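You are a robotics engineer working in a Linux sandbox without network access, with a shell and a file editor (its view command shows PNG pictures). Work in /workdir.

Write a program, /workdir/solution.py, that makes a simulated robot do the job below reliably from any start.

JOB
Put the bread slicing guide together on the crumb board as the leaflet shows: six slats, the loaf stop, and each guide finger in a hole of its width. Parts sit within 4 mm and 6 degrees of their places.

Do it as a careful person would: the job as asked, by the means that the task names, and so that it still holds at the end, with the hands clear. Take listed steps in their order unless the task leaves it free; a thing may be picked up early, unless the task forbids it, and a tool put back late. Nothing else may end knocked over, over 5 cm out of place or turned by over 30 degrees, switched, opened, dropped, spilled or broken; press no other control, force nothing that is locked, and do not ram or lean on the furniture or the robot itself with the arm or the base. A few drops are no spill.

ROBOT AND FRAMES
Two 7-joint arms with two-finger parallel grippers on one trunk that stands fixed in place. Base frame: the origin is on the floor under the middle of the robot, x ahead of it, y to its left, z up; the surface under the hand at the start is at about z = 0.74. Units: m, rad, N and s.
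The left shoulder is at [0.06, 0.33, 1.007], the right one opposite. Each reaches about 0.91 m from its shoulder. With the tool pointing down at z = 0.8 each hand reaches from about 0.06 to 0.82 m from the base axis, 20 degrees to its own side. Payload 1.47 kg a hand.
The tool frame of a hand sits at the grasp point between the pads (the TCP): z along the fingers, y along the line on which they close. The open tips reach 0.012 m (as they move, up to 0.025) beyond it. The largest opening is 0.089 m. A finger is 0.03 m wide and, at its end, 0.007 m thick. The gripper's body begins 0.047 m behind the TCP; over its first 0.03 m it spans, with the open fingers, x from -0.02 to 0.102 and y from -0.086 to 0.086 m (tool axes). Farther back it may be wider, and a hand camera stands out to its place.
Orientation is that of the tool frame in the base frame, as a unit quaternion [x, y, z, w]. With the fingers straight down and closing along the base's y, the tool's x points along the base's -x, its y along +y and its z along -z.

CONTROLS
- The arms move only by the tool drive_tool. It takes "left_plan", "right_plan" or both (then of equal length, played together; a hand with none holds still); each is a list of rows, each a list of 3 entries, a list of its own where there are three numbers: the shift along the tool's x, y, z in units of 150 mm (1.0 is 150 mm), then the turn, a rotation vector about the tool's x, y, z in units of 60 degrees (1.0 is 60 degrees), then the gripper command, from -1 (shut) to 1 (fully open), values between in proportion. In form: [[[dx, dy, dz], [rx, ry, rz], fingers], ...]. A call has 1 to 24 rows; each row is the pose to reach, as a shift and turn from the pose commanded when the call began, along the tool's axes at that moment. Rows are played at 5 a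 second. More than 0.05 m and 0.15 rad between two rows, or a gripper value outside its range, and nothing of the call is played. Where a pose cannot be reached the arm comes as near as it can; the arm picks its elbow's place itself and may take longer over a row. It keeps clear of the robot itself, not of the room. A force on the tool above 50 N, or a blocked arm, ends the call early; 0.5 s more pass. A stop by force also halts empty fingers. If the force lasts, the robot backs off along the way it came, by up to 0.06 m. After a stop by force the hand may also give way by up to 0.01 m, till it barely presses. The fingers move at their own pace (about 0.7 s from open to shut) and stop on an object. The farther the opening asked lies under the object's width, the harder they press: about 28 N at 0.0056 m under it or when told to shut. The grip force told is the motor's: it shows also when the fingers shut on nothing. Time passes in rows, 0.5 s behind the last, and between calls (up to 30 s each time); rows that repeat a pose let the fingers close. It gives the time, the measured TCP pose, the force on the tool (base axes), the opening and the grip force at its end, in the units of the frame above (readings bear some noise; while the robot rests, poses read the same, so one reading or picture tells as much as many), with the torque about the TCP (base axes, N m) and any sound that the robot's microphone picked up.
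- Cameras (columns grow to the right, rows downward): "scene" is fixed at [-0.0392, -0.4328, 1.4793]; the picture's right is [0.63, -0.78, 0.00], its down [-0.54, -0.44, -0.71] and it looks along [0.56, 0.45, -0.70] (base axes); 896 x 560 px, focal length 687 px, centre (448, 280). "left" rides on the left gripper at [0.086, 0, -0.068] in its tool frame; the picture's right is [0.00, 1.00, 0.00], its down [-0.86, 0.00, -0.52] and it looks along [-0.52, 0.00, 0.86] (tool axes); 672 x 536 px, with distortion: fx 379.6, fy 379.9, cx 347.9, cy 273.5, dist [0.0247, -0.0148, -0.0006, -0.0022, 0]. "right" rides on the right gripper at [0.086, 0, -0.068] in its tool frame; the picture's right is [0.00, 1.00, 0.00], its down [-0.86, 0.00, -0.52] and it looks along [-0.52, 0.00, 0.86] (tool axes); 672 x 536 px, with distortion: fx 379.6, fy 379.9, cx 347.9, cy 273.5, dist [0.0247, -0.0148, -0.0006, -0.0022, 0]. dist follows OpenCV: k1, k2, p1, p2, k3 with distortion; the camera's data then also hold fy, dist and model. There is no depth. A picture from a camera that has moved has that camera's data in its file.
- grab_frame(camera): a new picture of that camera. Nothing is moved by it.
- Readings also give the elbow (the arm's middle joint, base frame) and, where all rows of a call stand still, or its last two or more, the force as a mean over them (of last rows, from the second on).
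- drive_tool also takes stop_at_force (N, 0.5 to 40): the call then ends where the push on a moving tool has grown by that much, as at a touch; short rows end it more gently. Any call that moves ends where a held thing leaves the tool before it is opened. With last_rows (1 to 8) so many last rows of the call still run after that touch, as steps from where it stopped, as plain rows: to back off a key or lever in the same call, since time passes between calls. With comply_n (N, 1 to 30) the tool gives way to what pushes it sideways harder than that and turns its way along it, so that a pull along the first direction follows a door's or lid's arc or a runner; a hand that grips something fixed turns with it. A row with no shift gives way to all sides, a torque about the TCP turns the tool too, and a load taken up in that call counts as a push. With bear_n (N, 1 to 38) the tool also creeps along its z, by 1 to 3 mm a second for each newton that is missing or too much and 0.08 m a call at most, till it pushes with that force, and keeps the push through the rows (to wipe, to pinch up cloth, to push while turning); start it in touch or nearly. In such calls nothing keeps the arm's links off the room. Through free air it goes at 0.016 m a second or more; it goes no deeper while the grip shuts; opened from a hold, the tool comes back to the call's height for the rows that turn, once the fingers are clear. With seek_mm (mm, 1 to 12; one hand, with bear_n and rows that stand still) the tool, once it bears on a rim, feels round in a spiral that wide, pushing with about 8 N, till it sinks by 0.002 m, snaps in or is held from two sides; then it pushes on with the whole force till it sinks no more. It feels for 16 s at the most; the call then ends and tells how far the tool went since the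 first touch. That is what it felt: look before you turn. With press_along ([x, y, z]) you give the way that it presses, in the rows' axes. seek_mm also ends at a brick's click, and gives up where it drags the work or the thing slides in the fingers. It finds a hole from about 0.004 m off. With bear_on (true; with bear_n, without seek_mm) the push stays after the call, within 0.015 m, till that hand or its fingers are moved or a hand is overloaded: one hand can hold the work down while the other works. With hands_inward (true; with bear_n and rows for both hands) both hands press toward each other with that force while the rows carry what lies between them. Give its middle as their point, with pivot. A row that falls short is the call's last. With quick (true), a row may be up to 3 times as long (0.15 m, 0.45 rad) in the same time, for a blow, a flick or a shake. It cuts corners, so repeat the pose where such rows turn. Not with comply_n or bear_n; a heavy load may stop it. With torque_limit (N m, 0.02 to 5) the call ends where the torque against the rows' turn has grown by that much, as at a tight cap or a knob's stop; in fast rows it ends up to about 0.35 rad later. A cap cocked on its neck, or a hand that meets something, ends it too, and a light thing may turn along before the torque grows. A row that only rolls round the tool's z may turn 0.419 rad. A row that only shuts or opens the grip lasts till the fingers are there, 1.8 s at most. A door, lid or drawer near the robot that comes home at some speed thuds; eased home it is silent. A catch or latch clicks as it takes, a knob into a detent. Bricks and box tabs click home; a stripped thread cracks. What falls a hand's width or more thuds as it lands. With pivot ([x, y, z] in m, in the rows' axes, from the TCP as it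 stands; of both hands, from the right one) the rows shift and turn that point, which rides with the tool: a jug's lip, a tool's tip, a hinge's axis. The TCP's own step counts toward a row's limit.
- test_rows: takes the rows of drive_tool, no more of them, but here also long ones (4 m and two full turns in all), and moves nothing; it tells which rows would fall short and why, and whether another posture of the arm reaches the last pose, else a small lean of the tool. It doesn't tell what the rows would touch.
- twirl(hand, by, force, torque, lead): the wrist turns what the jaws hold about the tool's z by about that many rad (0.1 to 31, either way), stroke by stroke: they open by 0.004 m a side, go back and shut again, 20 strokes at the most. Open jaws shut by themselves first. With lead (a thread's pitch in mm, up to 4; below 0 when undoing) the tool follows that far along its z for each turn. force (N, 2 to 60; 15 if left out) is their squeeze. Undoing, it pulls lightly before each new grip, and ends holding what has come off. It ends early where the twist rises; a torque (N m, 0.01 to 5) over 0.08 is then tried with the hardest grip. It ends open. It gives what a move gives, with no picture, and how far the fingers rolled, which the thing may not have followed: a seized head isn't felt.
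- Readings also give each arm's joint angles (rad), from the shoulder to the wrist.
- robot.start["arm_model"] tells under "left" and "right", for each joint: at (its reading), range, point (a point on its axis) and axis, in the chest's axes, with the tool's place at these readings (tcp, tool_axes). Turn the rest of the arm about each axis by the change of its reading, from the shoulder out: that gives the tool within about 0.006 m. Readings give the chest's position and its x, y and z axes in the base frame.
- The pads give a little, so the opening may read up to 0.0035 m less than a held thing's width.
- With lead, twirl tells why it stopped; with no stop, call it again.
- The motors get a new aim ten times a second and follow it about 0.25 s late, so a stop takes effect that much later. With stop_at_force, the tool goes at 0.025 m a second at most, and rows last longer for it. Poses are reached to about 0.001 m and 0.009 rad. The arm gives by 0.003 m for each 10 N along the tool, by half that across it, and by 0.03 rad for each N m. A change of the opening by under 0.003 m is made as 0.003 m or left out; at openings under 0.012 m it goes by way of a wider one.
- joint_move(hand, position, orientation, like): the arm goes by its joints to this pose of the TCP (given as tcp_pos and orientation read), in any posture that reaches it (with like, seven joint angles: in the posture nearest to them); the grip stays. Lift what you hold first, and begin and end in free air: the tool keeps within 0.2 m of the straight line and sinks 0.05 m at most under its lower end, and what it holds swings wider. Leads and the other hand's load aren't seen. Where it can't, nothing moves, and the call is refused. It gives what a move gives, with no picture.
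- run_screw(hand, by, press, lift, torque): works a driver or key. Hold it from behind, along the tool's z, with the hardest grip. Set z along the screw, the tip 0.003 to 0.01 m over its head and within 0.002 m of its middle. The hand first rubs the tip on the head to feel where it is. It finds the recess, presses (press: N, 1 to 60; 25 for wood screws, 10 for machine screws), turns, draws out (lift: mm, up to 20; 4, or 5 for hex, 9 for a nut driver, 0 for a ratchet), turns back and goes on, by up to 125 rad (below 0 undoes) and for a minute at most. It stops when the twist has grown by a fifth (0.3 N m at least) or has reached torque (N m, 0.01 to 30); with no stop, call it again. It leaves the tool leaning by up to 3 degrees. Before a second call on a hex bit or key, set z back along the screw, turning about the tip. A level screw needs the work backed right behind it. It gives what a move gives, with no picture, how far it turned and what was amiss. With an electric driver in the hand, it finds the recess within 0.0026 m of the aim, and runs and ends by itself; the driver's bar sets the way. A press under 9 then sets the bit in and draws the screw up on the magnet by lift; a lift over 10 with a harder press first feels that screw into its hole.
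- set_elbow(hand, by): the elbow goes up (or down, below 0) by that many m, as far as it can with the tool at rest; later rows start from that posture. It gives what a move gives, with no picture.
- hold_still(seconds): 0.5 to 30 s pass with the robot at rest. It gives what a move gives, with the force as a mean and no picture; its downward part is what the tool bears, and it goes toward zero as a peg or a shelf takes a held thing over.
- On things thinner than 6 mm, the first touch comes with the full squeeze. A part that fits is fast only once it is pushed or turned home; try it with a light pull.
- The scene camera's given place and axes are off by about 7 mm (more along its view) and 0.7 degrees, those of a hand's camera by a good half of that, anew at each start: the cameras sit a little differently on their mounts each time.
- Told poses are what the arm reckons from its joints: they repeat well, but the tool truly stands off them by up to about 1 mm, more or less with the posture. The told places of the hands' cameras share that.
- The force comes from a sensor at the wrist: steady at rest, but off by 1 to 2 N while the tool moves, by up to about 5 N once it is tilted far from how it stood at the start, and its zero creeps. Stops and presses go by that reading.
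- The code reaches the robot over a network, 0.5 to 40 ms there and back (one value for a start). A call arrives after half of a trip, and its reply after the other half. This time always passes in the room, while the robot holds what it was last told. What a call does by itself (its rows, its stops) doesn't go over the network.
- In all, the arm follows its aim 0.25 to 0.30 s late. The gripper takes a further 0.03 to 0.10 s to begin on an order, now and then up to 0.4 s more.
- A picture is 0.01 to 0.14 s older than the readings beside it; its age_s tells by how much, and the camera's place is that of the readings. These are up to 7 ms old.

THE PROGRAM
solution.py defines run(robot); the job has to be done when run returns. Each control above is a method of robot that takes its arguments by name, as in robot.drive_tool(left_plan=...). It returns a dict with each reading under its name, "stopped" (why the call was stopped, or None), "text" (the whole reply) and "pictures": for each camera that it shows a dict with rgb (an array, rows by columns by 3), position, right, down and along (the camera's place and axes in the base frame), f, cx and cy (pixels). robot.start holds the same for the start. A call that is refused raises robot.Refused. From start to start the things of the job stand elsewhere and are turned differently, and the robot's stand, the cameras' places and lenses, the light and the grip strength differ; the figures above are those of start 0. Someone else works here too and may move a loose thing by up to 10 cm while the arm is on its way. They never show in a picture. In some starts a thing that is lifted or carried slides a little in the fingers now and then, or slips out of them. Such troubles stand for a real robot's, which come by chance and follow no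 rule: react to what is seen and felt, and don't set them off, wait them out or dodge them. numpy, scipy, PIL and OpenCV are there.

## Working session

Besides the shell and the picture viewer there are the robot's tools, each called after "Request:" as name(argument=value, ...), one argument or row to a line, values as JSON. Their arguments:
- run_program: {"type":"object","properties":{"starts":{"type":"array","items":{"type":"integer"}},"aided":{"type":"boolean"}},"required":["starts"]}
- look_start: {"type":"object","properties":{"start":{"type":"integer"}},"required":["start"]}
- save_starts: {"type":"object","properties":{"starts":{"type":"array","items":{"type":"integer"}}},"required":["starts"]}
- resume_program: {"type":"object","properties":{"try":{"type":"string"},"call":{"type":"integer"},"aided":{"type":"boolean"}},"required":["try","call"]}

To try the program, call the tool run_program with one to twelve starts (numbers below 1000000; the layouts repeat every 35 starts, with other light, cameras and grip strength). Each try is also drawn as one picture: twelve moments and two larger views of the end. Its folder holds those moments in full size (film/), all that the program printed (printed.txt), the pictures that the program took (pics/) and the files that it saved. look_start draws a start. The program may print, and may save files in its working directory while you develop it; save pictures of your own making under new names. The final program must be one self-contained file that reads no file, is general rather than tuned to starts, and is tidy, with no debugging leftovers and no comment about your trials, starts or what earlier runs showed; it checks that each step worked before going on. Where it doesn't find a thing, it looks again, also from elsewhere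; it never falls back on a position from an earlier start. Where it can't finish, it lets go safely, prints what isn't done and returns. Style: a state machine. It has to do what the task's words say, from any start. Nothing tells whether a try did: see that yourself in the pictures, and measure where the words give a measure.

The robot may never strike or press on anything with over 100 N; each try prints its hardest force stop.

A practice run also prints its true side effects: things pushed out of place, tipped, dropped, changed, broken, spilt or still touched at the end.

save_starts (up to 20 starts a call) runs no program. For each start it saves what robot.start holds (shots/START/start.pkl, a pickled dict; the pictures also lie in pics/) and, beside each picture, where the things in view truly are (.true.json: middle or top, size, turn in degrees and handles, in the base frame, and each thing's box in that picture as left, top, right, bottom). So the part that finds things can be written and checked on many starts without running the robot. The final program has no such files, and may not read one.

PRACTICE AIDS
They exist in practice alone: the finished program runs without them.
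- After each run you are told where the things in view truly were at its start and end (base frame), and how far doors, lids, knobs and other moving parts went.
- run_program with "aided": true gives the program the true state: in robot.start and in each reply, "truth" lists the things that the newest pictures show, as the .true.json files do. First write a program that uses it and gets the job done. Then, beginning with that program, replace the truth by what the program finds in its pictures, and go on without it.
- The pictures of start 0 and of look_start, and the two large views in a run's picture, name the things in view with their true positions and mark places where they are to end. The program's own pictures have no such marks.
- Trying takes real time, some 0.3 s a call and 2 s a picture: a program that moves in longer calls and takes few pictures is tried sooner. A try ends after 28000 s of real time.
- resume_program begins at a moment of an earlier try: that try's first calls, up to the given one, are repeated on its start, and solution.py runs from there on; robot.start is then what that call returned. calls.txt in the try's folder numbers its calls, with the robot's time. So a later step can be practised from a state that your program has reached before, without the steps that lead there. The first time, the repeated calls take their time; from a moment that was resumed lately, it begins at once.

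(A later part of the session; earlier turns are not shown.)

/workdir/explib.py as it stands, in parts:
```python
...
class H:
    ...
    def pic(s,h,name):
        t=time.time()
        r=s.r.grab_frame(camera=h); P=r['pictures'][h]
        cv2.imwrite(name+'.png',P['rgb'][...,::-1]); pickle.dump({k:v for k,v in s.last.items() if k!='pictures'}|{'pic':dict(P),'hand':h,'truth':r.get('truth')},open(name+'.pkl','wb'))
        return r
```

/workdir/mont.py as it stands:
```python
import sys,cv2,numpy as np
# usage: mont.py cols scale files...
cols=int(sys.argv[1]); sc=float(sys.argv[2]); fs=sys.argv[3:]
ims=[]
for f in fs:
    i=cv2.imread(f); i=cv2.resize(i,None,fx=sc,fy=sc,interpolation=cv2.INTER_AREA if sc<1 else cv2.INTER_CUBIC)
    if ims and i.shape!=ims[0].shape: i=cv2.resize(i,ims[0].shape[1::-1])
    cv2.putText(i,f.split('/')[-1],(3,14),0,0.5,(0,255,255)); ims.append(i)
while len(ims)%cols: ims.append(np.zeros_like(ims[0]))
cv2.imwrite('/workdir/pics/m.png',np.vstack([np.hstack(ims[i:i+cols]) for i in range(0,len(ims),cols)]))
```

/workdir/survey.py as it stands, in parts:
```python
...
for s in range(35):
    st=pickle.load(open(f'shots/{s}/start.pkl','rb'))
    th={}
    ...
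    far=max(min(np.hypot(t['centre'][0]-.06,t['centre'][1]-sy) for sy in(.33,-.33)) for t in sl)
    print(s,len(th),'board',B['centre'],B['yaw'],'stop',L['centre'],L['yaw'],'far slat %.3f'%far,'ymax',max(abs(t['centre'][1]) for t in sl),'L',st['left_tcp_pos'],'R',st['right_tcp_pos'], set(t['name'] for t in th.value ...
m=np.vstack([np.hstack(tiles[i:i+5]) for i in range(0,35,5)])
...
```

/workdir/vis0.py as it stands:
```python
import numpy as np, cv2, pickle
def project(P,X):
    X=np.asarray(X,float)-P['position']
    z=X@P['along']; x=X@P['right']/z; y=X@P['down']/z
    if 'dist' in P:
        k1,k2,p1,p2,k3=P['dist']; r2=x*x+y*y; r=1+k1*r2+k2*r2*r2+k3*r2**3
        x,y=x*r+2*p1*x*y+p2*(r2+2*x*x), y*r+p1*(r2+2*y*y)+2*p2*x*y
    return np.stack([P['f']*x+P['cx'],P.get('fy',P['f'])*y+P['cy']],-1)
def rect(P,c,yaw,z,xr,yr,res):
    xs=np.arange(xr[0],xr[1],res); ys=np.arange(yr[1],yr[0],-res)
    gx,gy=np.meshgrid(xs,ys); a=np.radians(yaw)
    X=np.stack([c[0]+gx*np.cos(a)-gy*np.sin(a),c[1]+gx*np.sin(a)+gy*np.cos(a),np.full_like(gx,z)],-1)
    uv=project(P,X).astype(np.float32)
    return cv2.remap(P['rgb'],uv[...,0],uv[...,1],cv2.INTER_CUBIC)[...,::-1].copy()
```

View /workdir/pics/m.png

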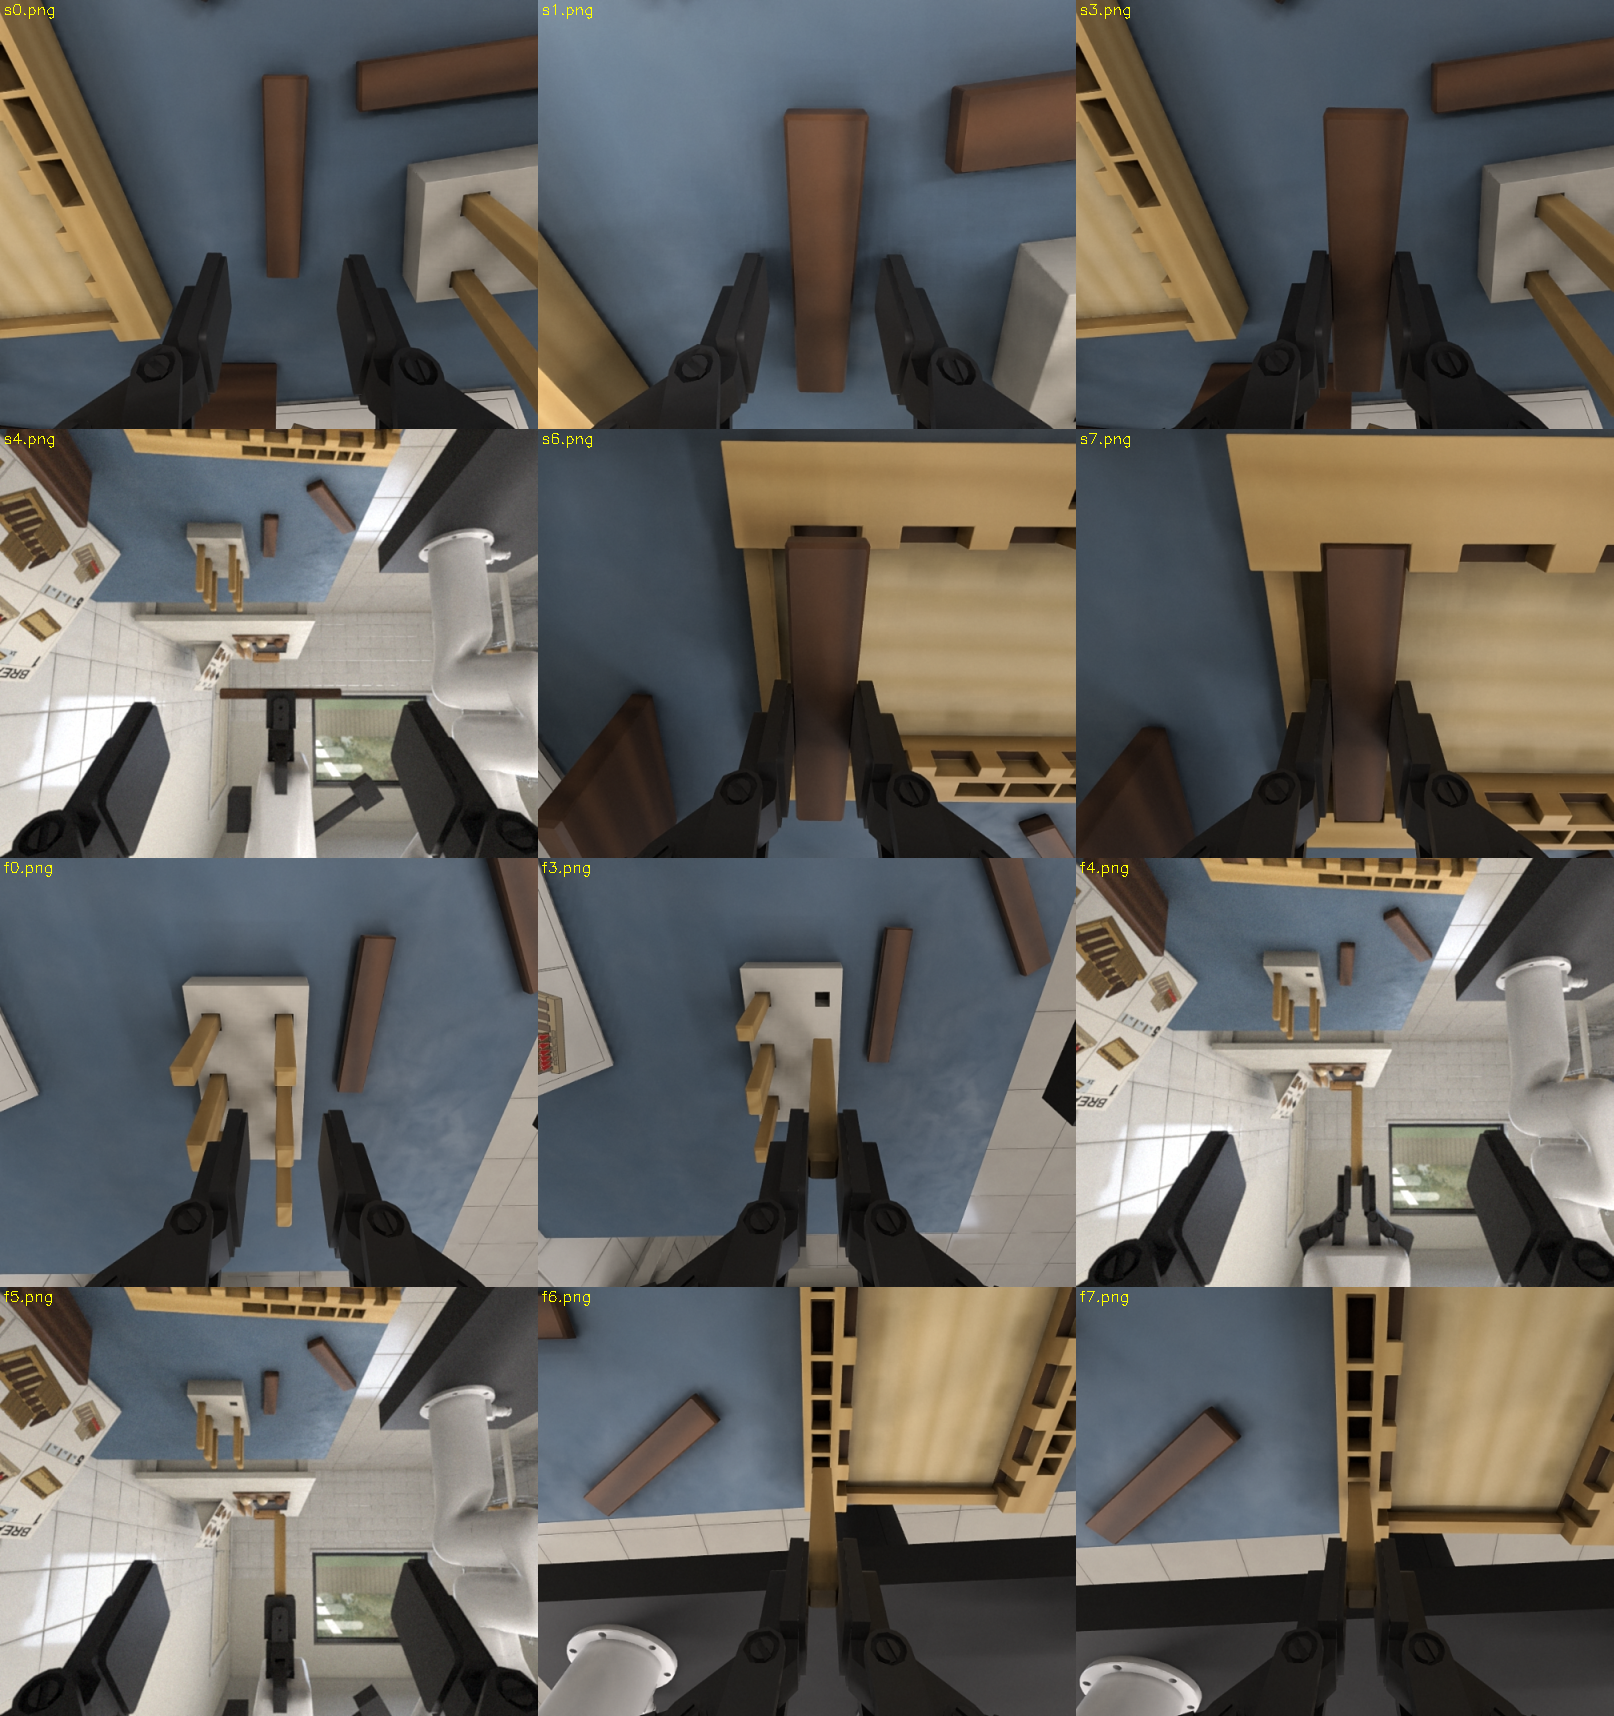

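```bash
cd /workdir; cat > g.py <<'EOF'
from vis0 import *
from scipy.spatial.transform import Rotation as Rot
o=[]
for n,ax in (('g0_89',0),('g90_89',1),('g90_40',1),('g90_12',1)):
    d=pickle.load(open(f'runs/005_start0/{n}.pkl','rb')); P=d['pic']
    R=Rot.from_quat(d['left_orientation']).as_matrix(); p=np.array(d['left_tcp_pos'])
    res=0.0005; a,b=np.meshgrid(np.arange(-0.11,0.11,res),np.arange(-0.17,0.04,res))
    X=p+a[...,None]*R[:,ax]+b[...,None]*R[:,2]
    uv=project(P,X).astype(np.float32)
    im=cv2.remap(P['rgb'],uv[...,0],uv[...,1],cv2.INTER_CUBIC)[...,::-1].copy()
    im=(255*(im/255.)**0.7).astype(np.uint8)
    im=cv2.resize(im,None,fx=1.5,fy=1.5)
    for x in range(-100,101,20):
        u=int((x+110)*3); cv2.line(im,(u,0),(u,630),(0,0,255),1); cv2.putText(im,str(x),(u-12,620),0,0.4,(255,0,0))
    for z in range(-160,41,20):
        v=int((z+170)*3); cv2.line(im,(0,v),(660,v),(0,0,255),1); cv2.putText(im,str(z),(0,v),0,0.4,(255,0,0))
    o.append(im); print(R.T@(P['position']-p))
cv2.imwrite('pics/r.png',np.vstack([np.hstack(o[:2]),np.hstack(o[2:])]))
EOF
python3 g.py
```

```text
[ 0.00189556 -0.34786344 -0.02671331]
[ 0.34804025  0.00135975 -0.0282097 ]
[ 0.34804025  0.00145975 -0.02820984]
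[ 0.34804025  0.00145975 -0.02820984]
```

View /workdir/pics/r.png

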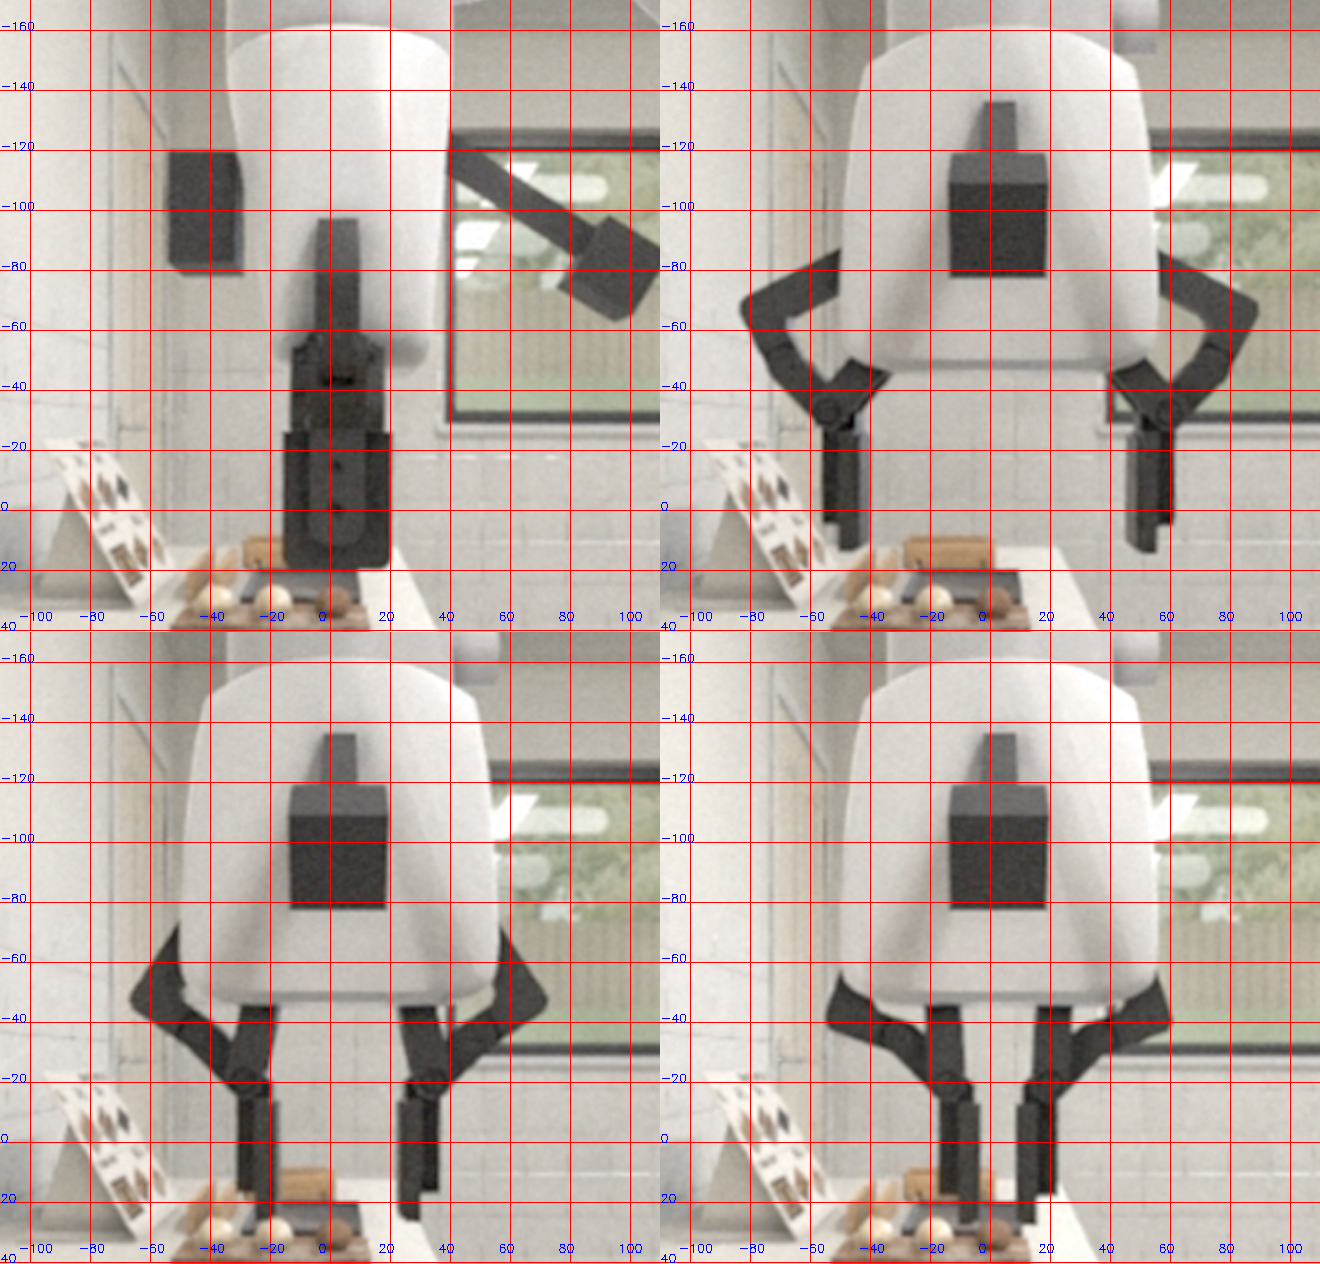

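```bash
cd /workdir
cat > col.py <<'EOF'
from vis0 import *
import json
im=np.full((700,1400,3),255,np.uint8)
rows=[]
for s in range(35):
    st=pickle.load(open(f'shots/{s}/start.pkl','rb'))
    th=json.load(open(f'shots/{s}/pics/000_scene.true.json'))['things']
    for h in('left','right'):
        P=st['pictures'][h]; I=cv2.GaussianBlur(P['rgb'].astype(np.float32),(0,0),1.0)
        F=np.stack([np.log((I[...,0]+4)/(I[...,1]+4)),np.log((I[...,2]+4)/(I[...,1]+4))],-1)
        m=(F[...,1]-F[...,0]>0.15)&(I[...,1]>40)
        t=np.median(F[m],0); tb=np.median(I[m][:,1])
        noise=np.std((P['rgb'].astype(np.float32)-I)[cv2.erode(m.astype(np.uint8),np.ones((9,9)))>0])
        rows.append([s,h=='left',*t,tb,noise,*np.median(I[480:530,20:70].reshape(-1,3),0)])
        for k,FF in enumerate((F,F-t+[-.2,.17])):
            sub=FF[::4,::4].reshape(-1,2); c=I[::4,::4].reshape(-1,3)
            u=np.clip(((sub[:,0]+0.6)*450).astype(int),0,699)+700*k; v=np.clip(((0.45-sub[:,1])*450).astype(int),0,699)
            im[v,u]=c[:,::-1]
for k in (0,1):
    for a in np.arange(-.6,1,.2): cv2.putText(im,'%.1f'%a,(int((a+.6)*450)+700*k-10,695),0,.4,(0,0,255))
    for b in np.arange(-1,.5,.2): cv2.putText(im,'%.1f'%b,(700*k,int((.45-b)*450)+4),0,.4,(0,0,255))
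cv2.imwrite('pics/r.png',im)
rows=np.array(rows); np.set_printoptions(precision=2,suppress=True)
print(rows.min(0),rows.max(0),np.median(rows,0),sep='\n'); print(rows[np.argsort(-rows[:,5])[:5]]); print(rows[np.argsort(rows[:,4])[[0,1,-2,-1]]])
EOF
python3 col.py; python3 mont.py 6 0.4 $(for s in 1 5 6 8 11 14 16 18 20 22 25 28 29 31 33; do echo shots/$s/pics/000_left.png shots/$s/pics/000_right.png; done)
```

```text
[ 0.    0.     nan   nan   nan   nan 35.18 33.84 30.63]
[ 34.     1.      nan    nan    nan    nan 245.75 227.78 199.16]
[17.    0.5    nan   nan   nan   nan 52.78 49.95 46.79]
[[  4.     1.    -0.12   0.09 111.53   1.86  48.81  45.62  42.75]
 [ 22.     0.    -0.1    0.08 122.79   1.84  48.06  43.56  40.31]
 [  0.     0.    -0.15   0.12 113.52   1.83  43.41  41.94  40.6 ]
 [  9.     1.    -0.1    0.05 114.86   1.81  54.59  48.77  42.99]
 [ 11.     1.    -0.1    0.08 130.77   1.79  49.91  44.62  41.36]]
[[ 17.     1.    -0.15   0.08  82.68   0.94  37.33  35.63  33.11]
 [  0.     1.    -0.15   0.13  83.66   0.68  35.18  33.88  33.27]
 [  6.     0.      nan    nan    nan    nan 142.06 122.47 105.37]
 [ 13.     0.      nan    nan    nan    nan  57.79  50.14  43.2 ]]
numpy/_core/fromnumeric.py:3860: RuntimeWarning: Mean of empty slice.
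  return _methods._mean(a, axis=axis, dtype=dtype,
numpy/_core/_methods.py:136: RuntimeWarning: invalid value encountered in divide
  ret = um.true_divide(
numpy/_core/_methods.py:144: RuntimeWarning: invalid value encountered in divide
  ret = ret.dtype.type(ret / rcount)
numpy/_core/_methods.py:222: RuntimeWarning: Degrees of freedom <= 0 for slice
  ret = _var(a, axis=axis, dtype=dtype, out=out, ddof=ddof,
numpy/_core/_methods.py:180: RuntimeWarning: invalid value encountered in divide
  arrmean = um.true_divide(arrmean, div, out=arrmean,
numpy/_core/_methods.py:214: RuntimeWarning: invalid value encountered in divide
  ret = ret.dtype.type(ret / rcount)
/workdir/col.py:17: RuntimeWarning: invalid value encountered in cast
  u=np.clip(((sub[:,0]+0.6)*450).astype(int),0,699)+700*k; v=np.clip(((0.45-sub[:,1])*450).astype(int),0,699)
```

View /workdir/pics/r.png

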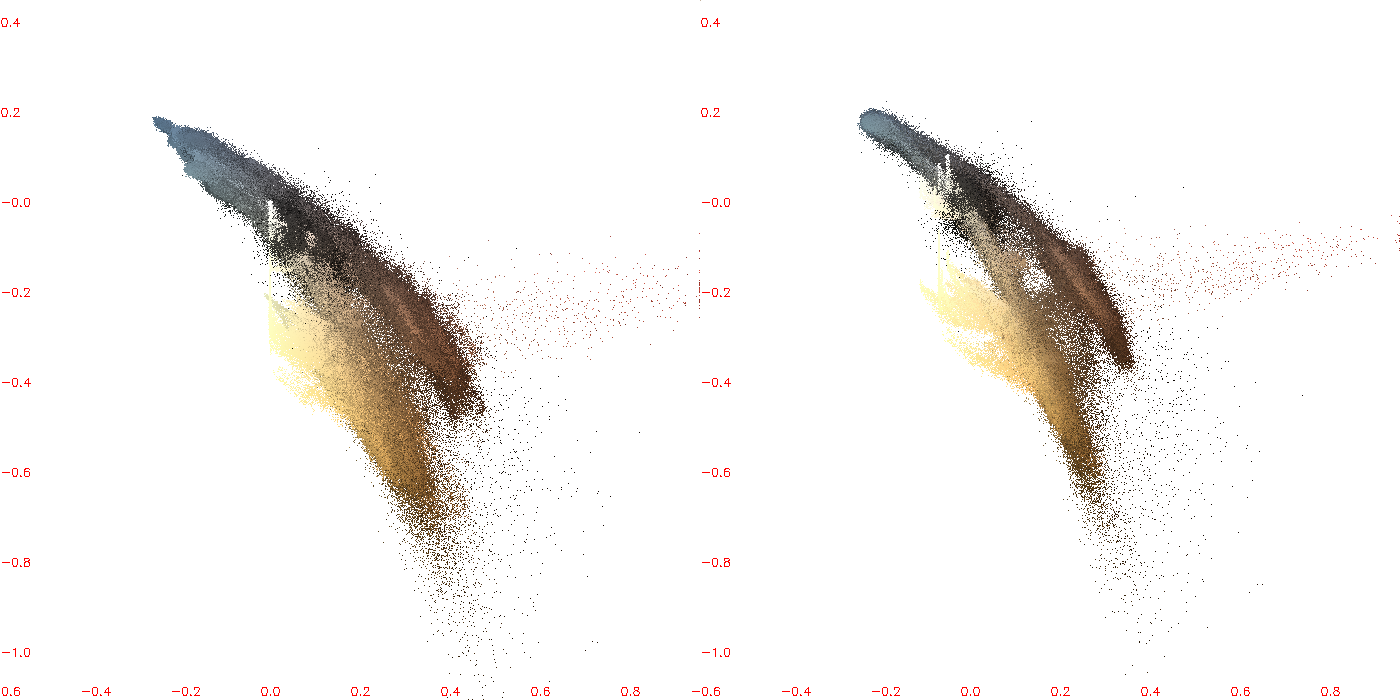

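View /workdir/pics/m.png

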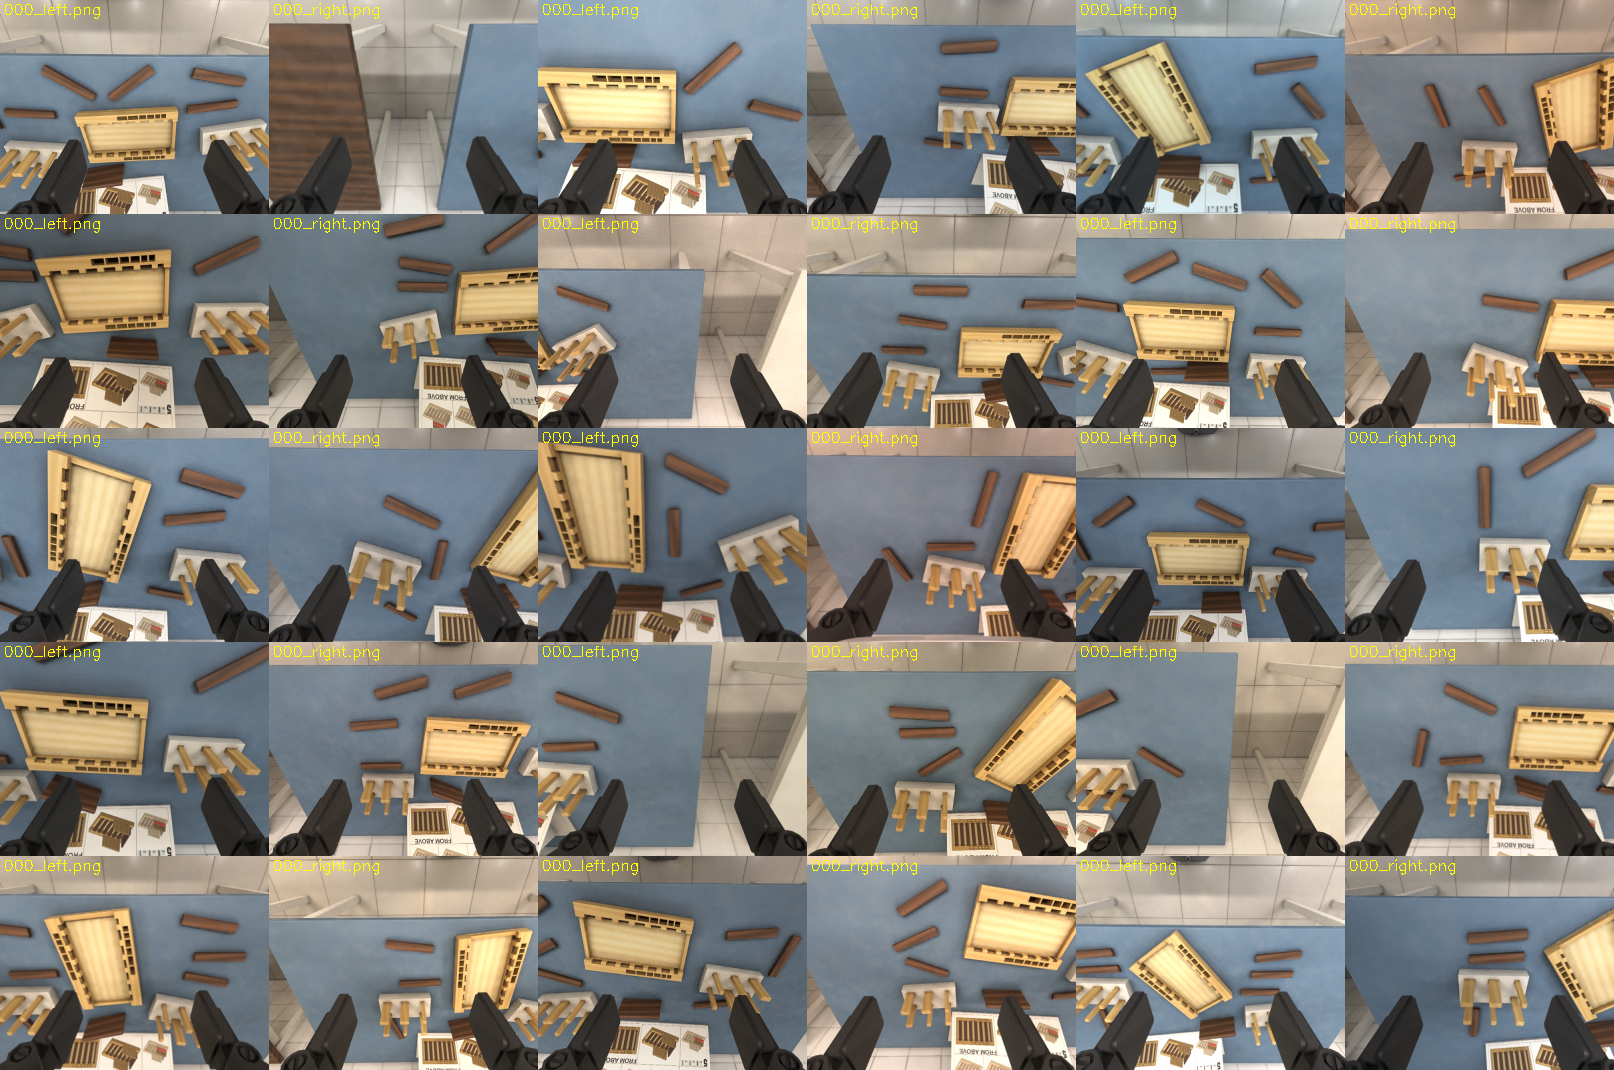

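```bash
cd /workdir; cat > ba.py <<'EOF'
import numpy as np, cv2, pickle,glob
from scipy.spatial.transform import Rotation as Rot
from scipy.optimize import least_squares
np.set_printoptions(precision=2,suppress=True,linewidth=160)
def T(v):
    M=np.eye(4); M[:3,:3]=Rot.from_rotvec(v[3:6]).as_matrix(); M[:3,3]=v[:3]; return M
def ap(M,P): return P@M[:3,:3].T+M[:3,3]
def camT(P):
    M=np.eye(4); R=np.stack([P['right'],P['down'],P['along']],1); M[:3,:3]=Rot.from_matrix(R).as_matrix(); M[:3,3]=P['position']; return M
def proj(P,X,k=np.zeros(4)):
    x=X[...,0]/X[...,2]; y=X[...,1]/X[...,2]
    k1,k2,p1,p2,k3=P['dist']; k1=k1+k[3]; r2=x*x+y*y; r=1+k1*r2+k2*r2*r2
    x,y=x*r+2*p1*x*y+p2*(r2+2*x*x), y*r+p1*(r2+2*y*y)+2*p2*x*y
    return np.stack([P['f']*(1+k[0])*x+P['cx']+k[1],P['fy']*(1+k[0])*y+P['cy']+k[2]],-1)
def hits(img,uv,n,reach):
    t=np.stack([-n[:,1],n[:,0]],1); s=np.arange(-reach-1,reach+1.01,0.5)
    prof=0
    for k in(-1,0,1):
        g=(uv[:,None]+s[None,:,None]*n[:,None]+k*t[:,None]).astype(np.float32)
        prof=prof+cv2.remap(img,g[...,0],g[...,1],cv2.INTER_LINEAR)/3
    d=-(prof[:,2:,0]-prof[:,:-2,0]); s=s[1:-1]
    pk=(d[:,1:-1]>=d[:,2:])&(d[:,1:-1]>d[:,:-2])
    sc=d[:,1:-1]*pk*np.exp(-.5*(s[1:-1]/reach)**2); i=sc.argmax(1)+1; r=np.arange(len(i))
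    a,b,c=d[r,i-1],d[r,i],d[r,i+1]
    off=s[i]+0.25*(a-c)/np.minimum(a-2*b+c,-1e-6)
    return off,sc.max(1)>8
# geometry: hole centres(6), notch centres(7), play, yhole, ynotch, yinner
g0=np.array([-101,-85,-66,-44,-18,12,-119,-88,-49,-10,29,68,107,1,79,68,60,1,1.])
def edges(g):
    E=[]
    for s in(1,-1):
        def add(a,b,o): E.append(([a[0],s*a[1]],[b[0],s*b[1]],[o[0],s*o[1]]))
        add((-140,92),(140,92),(0,1)); add((-140,g[16]),(-140,92),(-1,0)); add((140,g[16]),(140,92),(1,0))
        for c,w in zip(g[:6],(12,12,18,18,26,26)):
            a,b=c-(w+g[13])/2,c+(w+g[13])/2; u,v=g[14]-6-g[17]/2,g[14]+6+g[17]/2
            add((a,u),(b,u),(0,1)); add((a,v),(b,v),(0,-1)); add((a,u),(a,v),(1,0)); add((b,u),(b,v),(-1,0))
        x=-140
        for c,w in zip(g[6:13],(12,)+(24,)*6):
            a,b=c-(w+g[18])/2,c+(w+g[18])/2
            add((a,g[15]),(b,g[15]),(0,-1)); add((a,g[16]),(a,g[15]),(1,0)); add((b,g[16]),(b,g[15]),(-1,0)); add((x,g[16]),(a,g[16]),(0,-1)); x=b
    return np.array(E)/[[1e3],[1e3],[1]]
E0=edges(g0); idx=[];fr=[]
for i,e in enumerate(E0):
    L=np.linalg.norm(e[1]-e[0]); n=max(1,int(L/0.004))
    for k in range(n): idx.append(i); fr.append((k+1)/(n+1))
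idx=np.array(idx); fr=np.array(fr)[:,None]
def pts(g):
    E=edges(g)[idx]; z=np.zeros((len(idx),1))
    return np.hstack([E[:,0]+fr*(E[:,1]-E[:,0]),z]),np.hstack([E[:,1]-E[:,0],z]),np.hstack([E[:,2],z])
if __name__=='__main__':
  import sys
  S=[]
  for h,pre in(('left','lc'),('right','rc')):
    for i in range(6):
        P=pickle.load(open(f'runs/005_start0/{pre}{i}.pkl','rb'))['pic']; S.append((h=='right',P,camT(P),P['rgb'].astype(np.float32)))
  N=len(S)
  # x: board(6), mounts(12), intr(8), bias(2), per shot(6N), geom
  x=np.zeros(28+6*N+len(g0)); x0=x.copy()
  sig=np.r_[.01,.01,.0005,.001,.001,.05,[.005]*3,[.015]*3,[.005]*3,[.015]*3,[float(sys.argv[1])*v for v in(.01,3,3,.01)]*2,1,1,([.0005]*3+[.001]*3)*N,[1.]*len(g0)]
  B=T([.409,-.019,.772,0,0,np.radians(-4.6)])
  def M(x,j):
    h,P,C,_=S[j]; return np.linalg.inv(C@T(x[28+6*j:34+6*j]*sig[28:34])@T((x*sig)[6+6*h:12+6*h]))@B@T((x*sig)[:6])
  for reach in(16,12,8,5,3,2,2):
    obs=[]; P3,Tn,O=pts(g0+(x*sig)[-len(g0):])
    for j,(h,P,C,img) in enumerate(S):
        m=M(x,j); k=(x*sig)[18+4*h:22+4*h]; uv=proj(P,ap(m,P3),k); t=proj(P,ap(m,P3+Tn*1e-2),k)-uv; t/=np.linalg.norm(t,axis=1)[:,None]
        n=np.stack([-t[:,1],t[:,0]],1); n*=np.sign(((proj(P,ap(m,P3+O*1e-3),k)-uv)*n).sum(1))[:,None]
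        off,ok=hits(img,uv,n,reach); ok&=(uv[:,0]>8)&(uv[:,0]<664)&(uv[:,1]>8)&(uv[:,1]<528)&~((uv[:,1]>335)&(abs(uv[:,0]-352)>130))
        obs.append((ok,(uv+off[:,None]*n)[ok],n[ok]))
    def res(x):
        P3=pts(g0+(x*sig)[-len(g0):]*(reach<4))[0]; xs=x*sig
        return np.concatenate([(((proj(S[j][1],ap(M(x,j),P3[ok]),xs[18+4*S[j][0]:22+4*S[j][0]])-q)*n).sum(1)+xs[26+S[j][0]]) for j,(ok,q,n) in enumerate(obs)])
    for it in range(3):
        r=res(x); J=np.stack([(res(x+1e-3*np.eye(len(x))[i])-r)/1e-3 for i in range(len(x))],1)
        sc=max(.3,reach/5); w=1/(1+(r/sc)**2)/sc**2/10
        x=x-np.linalg.solve(J.T@(J*w[:,None])+np.eye(len(x)),J.T@(w*r)+x)
    print(reach,len(r),np.median(abs(r)))
  xs=x*sig
  print('board',xs[:6]*1e3,'\nL',xs[6:12]*1e3,'\nR',xs[12:18]*1e3,'\nintr',xs[18:26]*[1e3,1,1,1e3,1e3,1,1,1e3],'bias',xs[26:28]); print(xs[28:28+6*N].reshape(N,6)*1e3); print(g0+xs[-len(g0):])
  pickle.dump(dict(left=T(xs[6:12]),right=T(xs[12:18]),board=B@T(xs[:6])),open('cal0.pkl','wb'))
EOF
time python3 ba.py 1; python3 ba.py 0.001 | grep -A4 board
```

```text
16 5150 0.545316194204011
12 5335 0.4282550396770269
8 5310 0.3495725621492829
5 5307 0.2656504573402524
3 5305 0.1145381476419885
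2 5287 0.09974147711172988
2 5287 0.10007419155649608
board [ 0.01 -0.26 -0.12  0.3  -0.07  3.5 ] 
L [ -3.59   0.32  -2.26   0.05  -1.67 -13.6 ] 
R [-1.67  0.79 -3.4   1.01 -4.31  1.79] 
intr [-2.32 -0.11 -0.73 -0.48 -2.17 -0.4  -0.73 -1.94] bias [-0.06  0.09]
[[-0.41  0.49  0.03 -0.49 -0.48  0.19]
 [-0.39  0.19  0.11 -0.13 -0.23 -0.51]
 [-0.04 -0.15 -0.04  0.04 -0.03 -0.11]
 [ 0.4   0.01 -0.17  0.05  0.28  0.34]
 [ 0.46 -0.31 -0.01  0.24  0.5  -0.12]
 [-0.06 -0.23  0.05  0.29 -0.06  0.16]
 [ 0.61 -0.44 -0.14  0.67  0.55  0.06]
 [-0.   -0.28 -0.29  0.18  0.08  0.14]
 [-0.27  0.21 -0.25 -0.2  -0.25  0.17]
 [-0.35  0.28  0.21 -0.27 -0.27 -0.07]
 [-0.16  0.33  0.23 -0.45 -0.25 -0.21]
 [ 0.15 -0.09  0.21  0.06  0.12 -0.09]]
[-101.01  -85.01  -66.01  -43.99  -17.96   12.04 -118.99  -87.98  -48.96   -9.95   29.01   68.01  107.03    0.86   80.04   67.9    60.1     0.81    0.9 ]
board [-0.01 -0.26 -0.1   0.3  -0.2   3.19] 
L [ -3.51   0.48  -2.88  -1.11  -1.72 -13.35] 
R [-1.51  1.02 -4.08  0.07 -4.03  2.03] 
intr [ 0. -0. -0.  0.  0. -0. -0. -0.] bias [-0.06  0.09]
[[-0.41  0.5   0.03 -0.38 -0.49  0.21]
real	0m5.391s
user	0m7.258s
sys	0m0.276s
```

```bash
cd /workdir
cat > tri.py <<'EOF'
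from ba import *
cal=pickle.load(open('cal0.pkl','rb'))
def load(n,run='005_start0'):
    d=pickle.load(open(f'runs/{run}/{n}.pkl','rb')); P=d['pic']; return P,camT(P)@cal[d.get('hand','left')],d
K=np.array([-.0022,-.3,-.7,0])
def plane(n,F,xr,yr,res,run='005_start0',gam=0.8,step=10):
    P,C,_=load(n,run); xs=np.arange(xr[0],xr[1],res); ys=np.arange(yr[1],yr[0],-res); gx,gy=np.meshgrid(xs,ys)
    X=np.stack([gx,gy,0*gx],-1)/1e3; uv=proj(P,ap(np.linalg.inv(C)@F,X),K).astype(np.float32)
    im=cv2.remap(P['rgb'],uv[...,0],uv[...,1],cv2.INTER_CUBIC)[...,::-1]; im=(255*(im/255.)**gam).astype(np.uint8).copy()
    for x in range(int(np.ceil(xr[0]/step))*step,xr[1],step):
        u=int((x-xr[0])/res)
        for y in range(int(np.ceil(yr[0]/step))*step,yr[1],step): cv2.circle(im,(u,int((yr[1]-y)/res)),1,(0,0,255),-1)
        if x%(2*step)==0: cv2.putText(im,str(x),(u-10,im.shape[0]-4),0,.4,(0,255,255))
    for y in range(int(np.ceil(yr[0]/step))*step,yr[1],step): cv2.putText(im,str(y),(0,int((yr[1]-y)/res)+4),0,.4,(0,255,255))
    return im
def stack(rows):
    W=max(sum(i.shape[1] for i in r) for r in rows); o=[]
    for r in rows:
        H=max(i.shape[0] for i in r); m=np.hstack([np.pad(i,((0,H-i.shape[0]),(0,0),(0,0))) for i in r]); o.append(np.pad(m,((0,0),(0,W-m.shape[1]),(0,0))))
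    cv2.imwrite('pics/r.png',np.vstack(o))
RX=T([0,0,0,np.pi/2,0,0])
if __name__=='__main__':
    B=cal['board']@T([0,0,-.032,0,0,0])
    F=T([.5615,-.2325,.74,0,0,np.radians(-89)])
    stack([[plane('rc7',F@T([0,0,.028,0,0,0]),(-100,100),(-60,60),.28),plane('rc6',F@T([0,0,.028,0,0,0]),(-100,100),(-60,60),.28)],
     [plane('rc7',F@T([0,-.034,0,0,0,0])@RX,(-100,100),(-10,120),.28),plane('rc8',F@T([0,0,.111,0,0,0]),(-100,100),(-60,60),.28)],
     [plane('b3',B@T([0,-.06,0,0,0,0])@RX,(-145,-30),(-5,40),.16,'004_start0',.6,5),plane('b2',B@T([.0254,0,0,0,0,np.pi/2])@RX,(55,100),(-5,40),.16,'004_start0',.6,5),plane('b4',B@T([.0254,0,0,0,0,np.pi/2])@RX,(55,100),(-5,40),.16,'004_start0',.6,5)]])
EOF
python3 tri.py
```

```text
(no output)
```

View /workdir/pics/r.png

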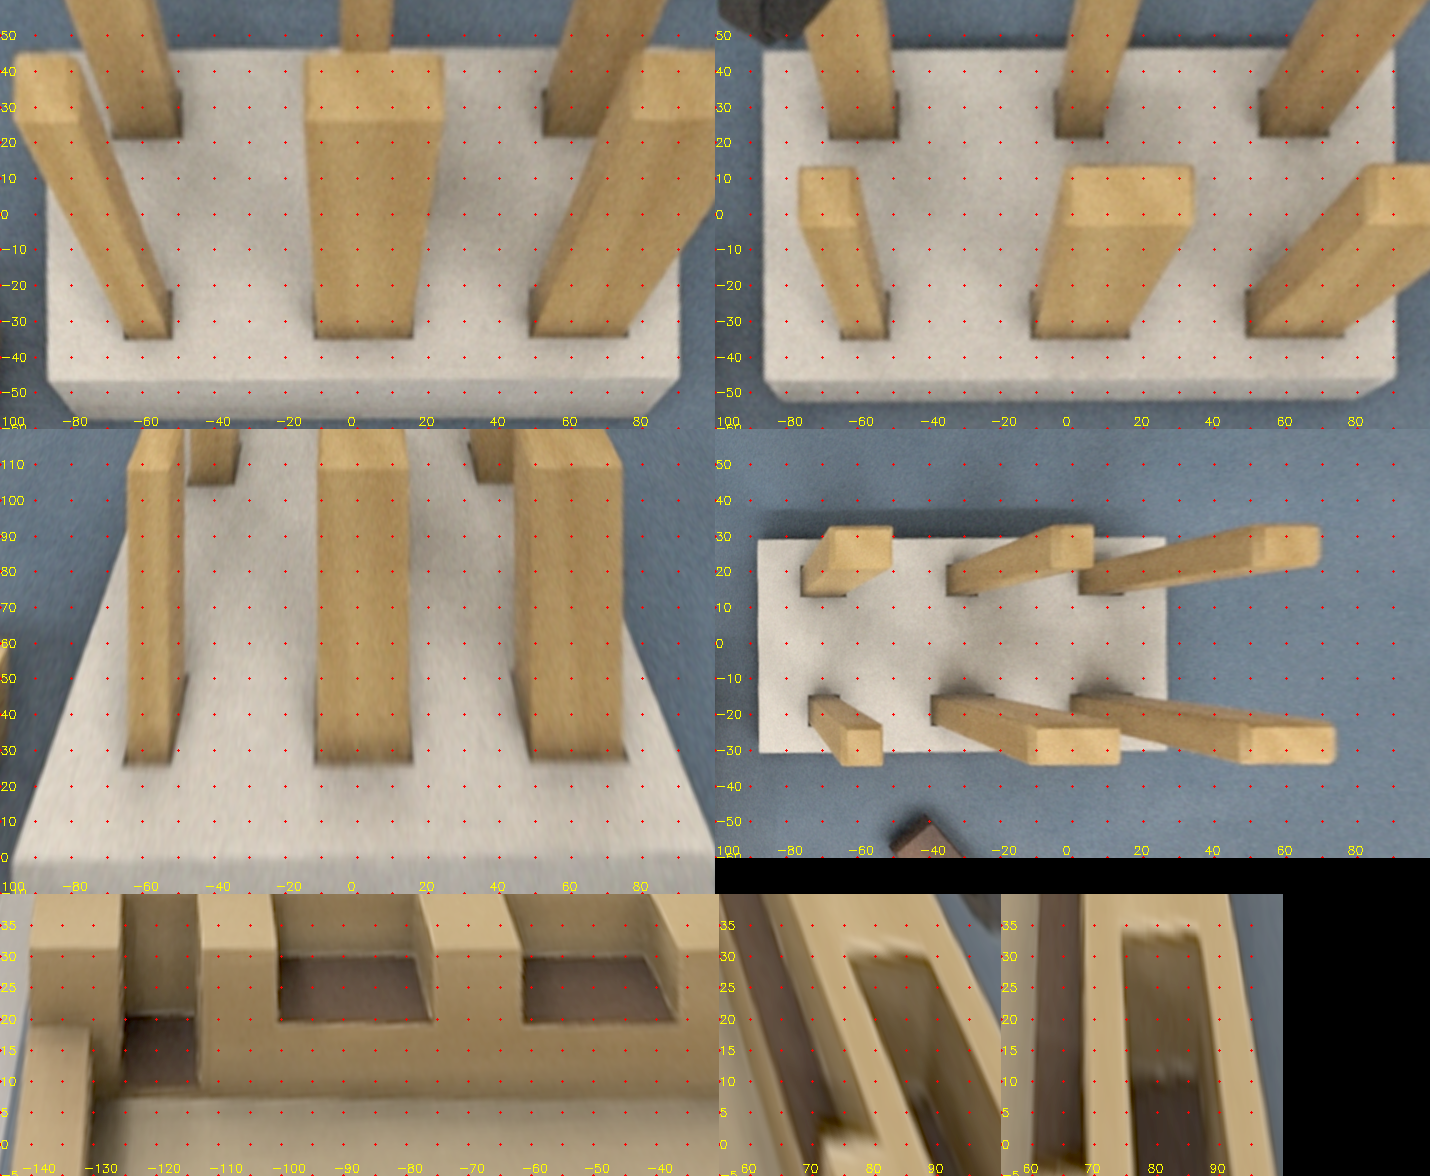

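```bash
cd /workdir
cat > lf.py <<'EOF'
from tri import *
st=pickle.load(open('shots/1/start.pkl','rb')); P=st['pictures']['scene']
def ray(P,u,v):
    d=P['along']+P['right']*(u-P['cx'])/P['f']+P['down']*(v-P['cy'])/P['f']; return d
def onz(P,u,v,z):
    d=ray(P,u,v); return P['position']+d*(z-P['position'][2])/d[2]
np.set_printoptions(precision=3)
bl=onz(P,603,212,.74); br=onz(P,718,387,.74); print(bl,br,np.linalg.norm(bl-br),onz(P,830,362,.74))
e=(br-bl)/np.linalg.norm(br-bl)
for c,(u,v) in((bl,(708,72)),(br,(870,236))):
    d=ray(P,u,v); X=P['position']+d*((c-P['position'])@e)/(d@e); print(X,X-c,np.linalg.norm(X-c))
print([onz(P,*q,.74) for q in((360,85),(668,65),(370,480),(890,510))])
# rectified leaflet zones of all starts
o=[]
for s in range(35):
    st=pickle.load(open(f'shots/{s}/start.pkl','rb')); P=st['pictures']['scene']
    gx,gy=np.meshgrid(np.arange(1.35,.2,-.005),np.arange(.8,-.8,-.005),indexing='ij')
    X=np.stack([gx,gy,0*gx+.74],-1)-P['position']; z=X@P['along']
    im=cv2.remap(P['rgb'],(P['f']*(X@P['right'])/z+P['cx']).astype(np.float32),(P['f']*(X@P['down'])/z+P['cy']).astype(np.float32),cv2.INTER_LINEAR)[...,::-1].copy()
    for x in(.4,.6,.8,1.0,1.2):
        for y in(-.6,-.3,0,.3,.6): cv2.circle(im,(int((.8-y)*200),int((1.35-x)*200)),1,(0,0,255),-1)
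    cv2.putText(im,str(s),(2,14),0,.5,(0,255,255)); o.append(im)
stack([o[i:i+5] for i in range(0,35,5)])
EOF
python3 lf.py
```

```text
[0.884 0.287 0.74 ] [ 0.955 -0.123  0.74 ] 0.41642045187830845 [ 1.142 -0.096  0.74 ]
[1.027 0.312 1.007] [0.143 0.025 0.267] 0.30419378725410395
[ 1.095 -0.099  1.008] [0.14  0.024 0.268] 0.3034178402085399
[array([0.448, 0.776, 0.74 ]), array([1.166, 0.786, 0.74 ]), array([ 0.434, -0.222,  0.74 ]), array([ 1.109, -0.34 ,  0.74 ])]
```

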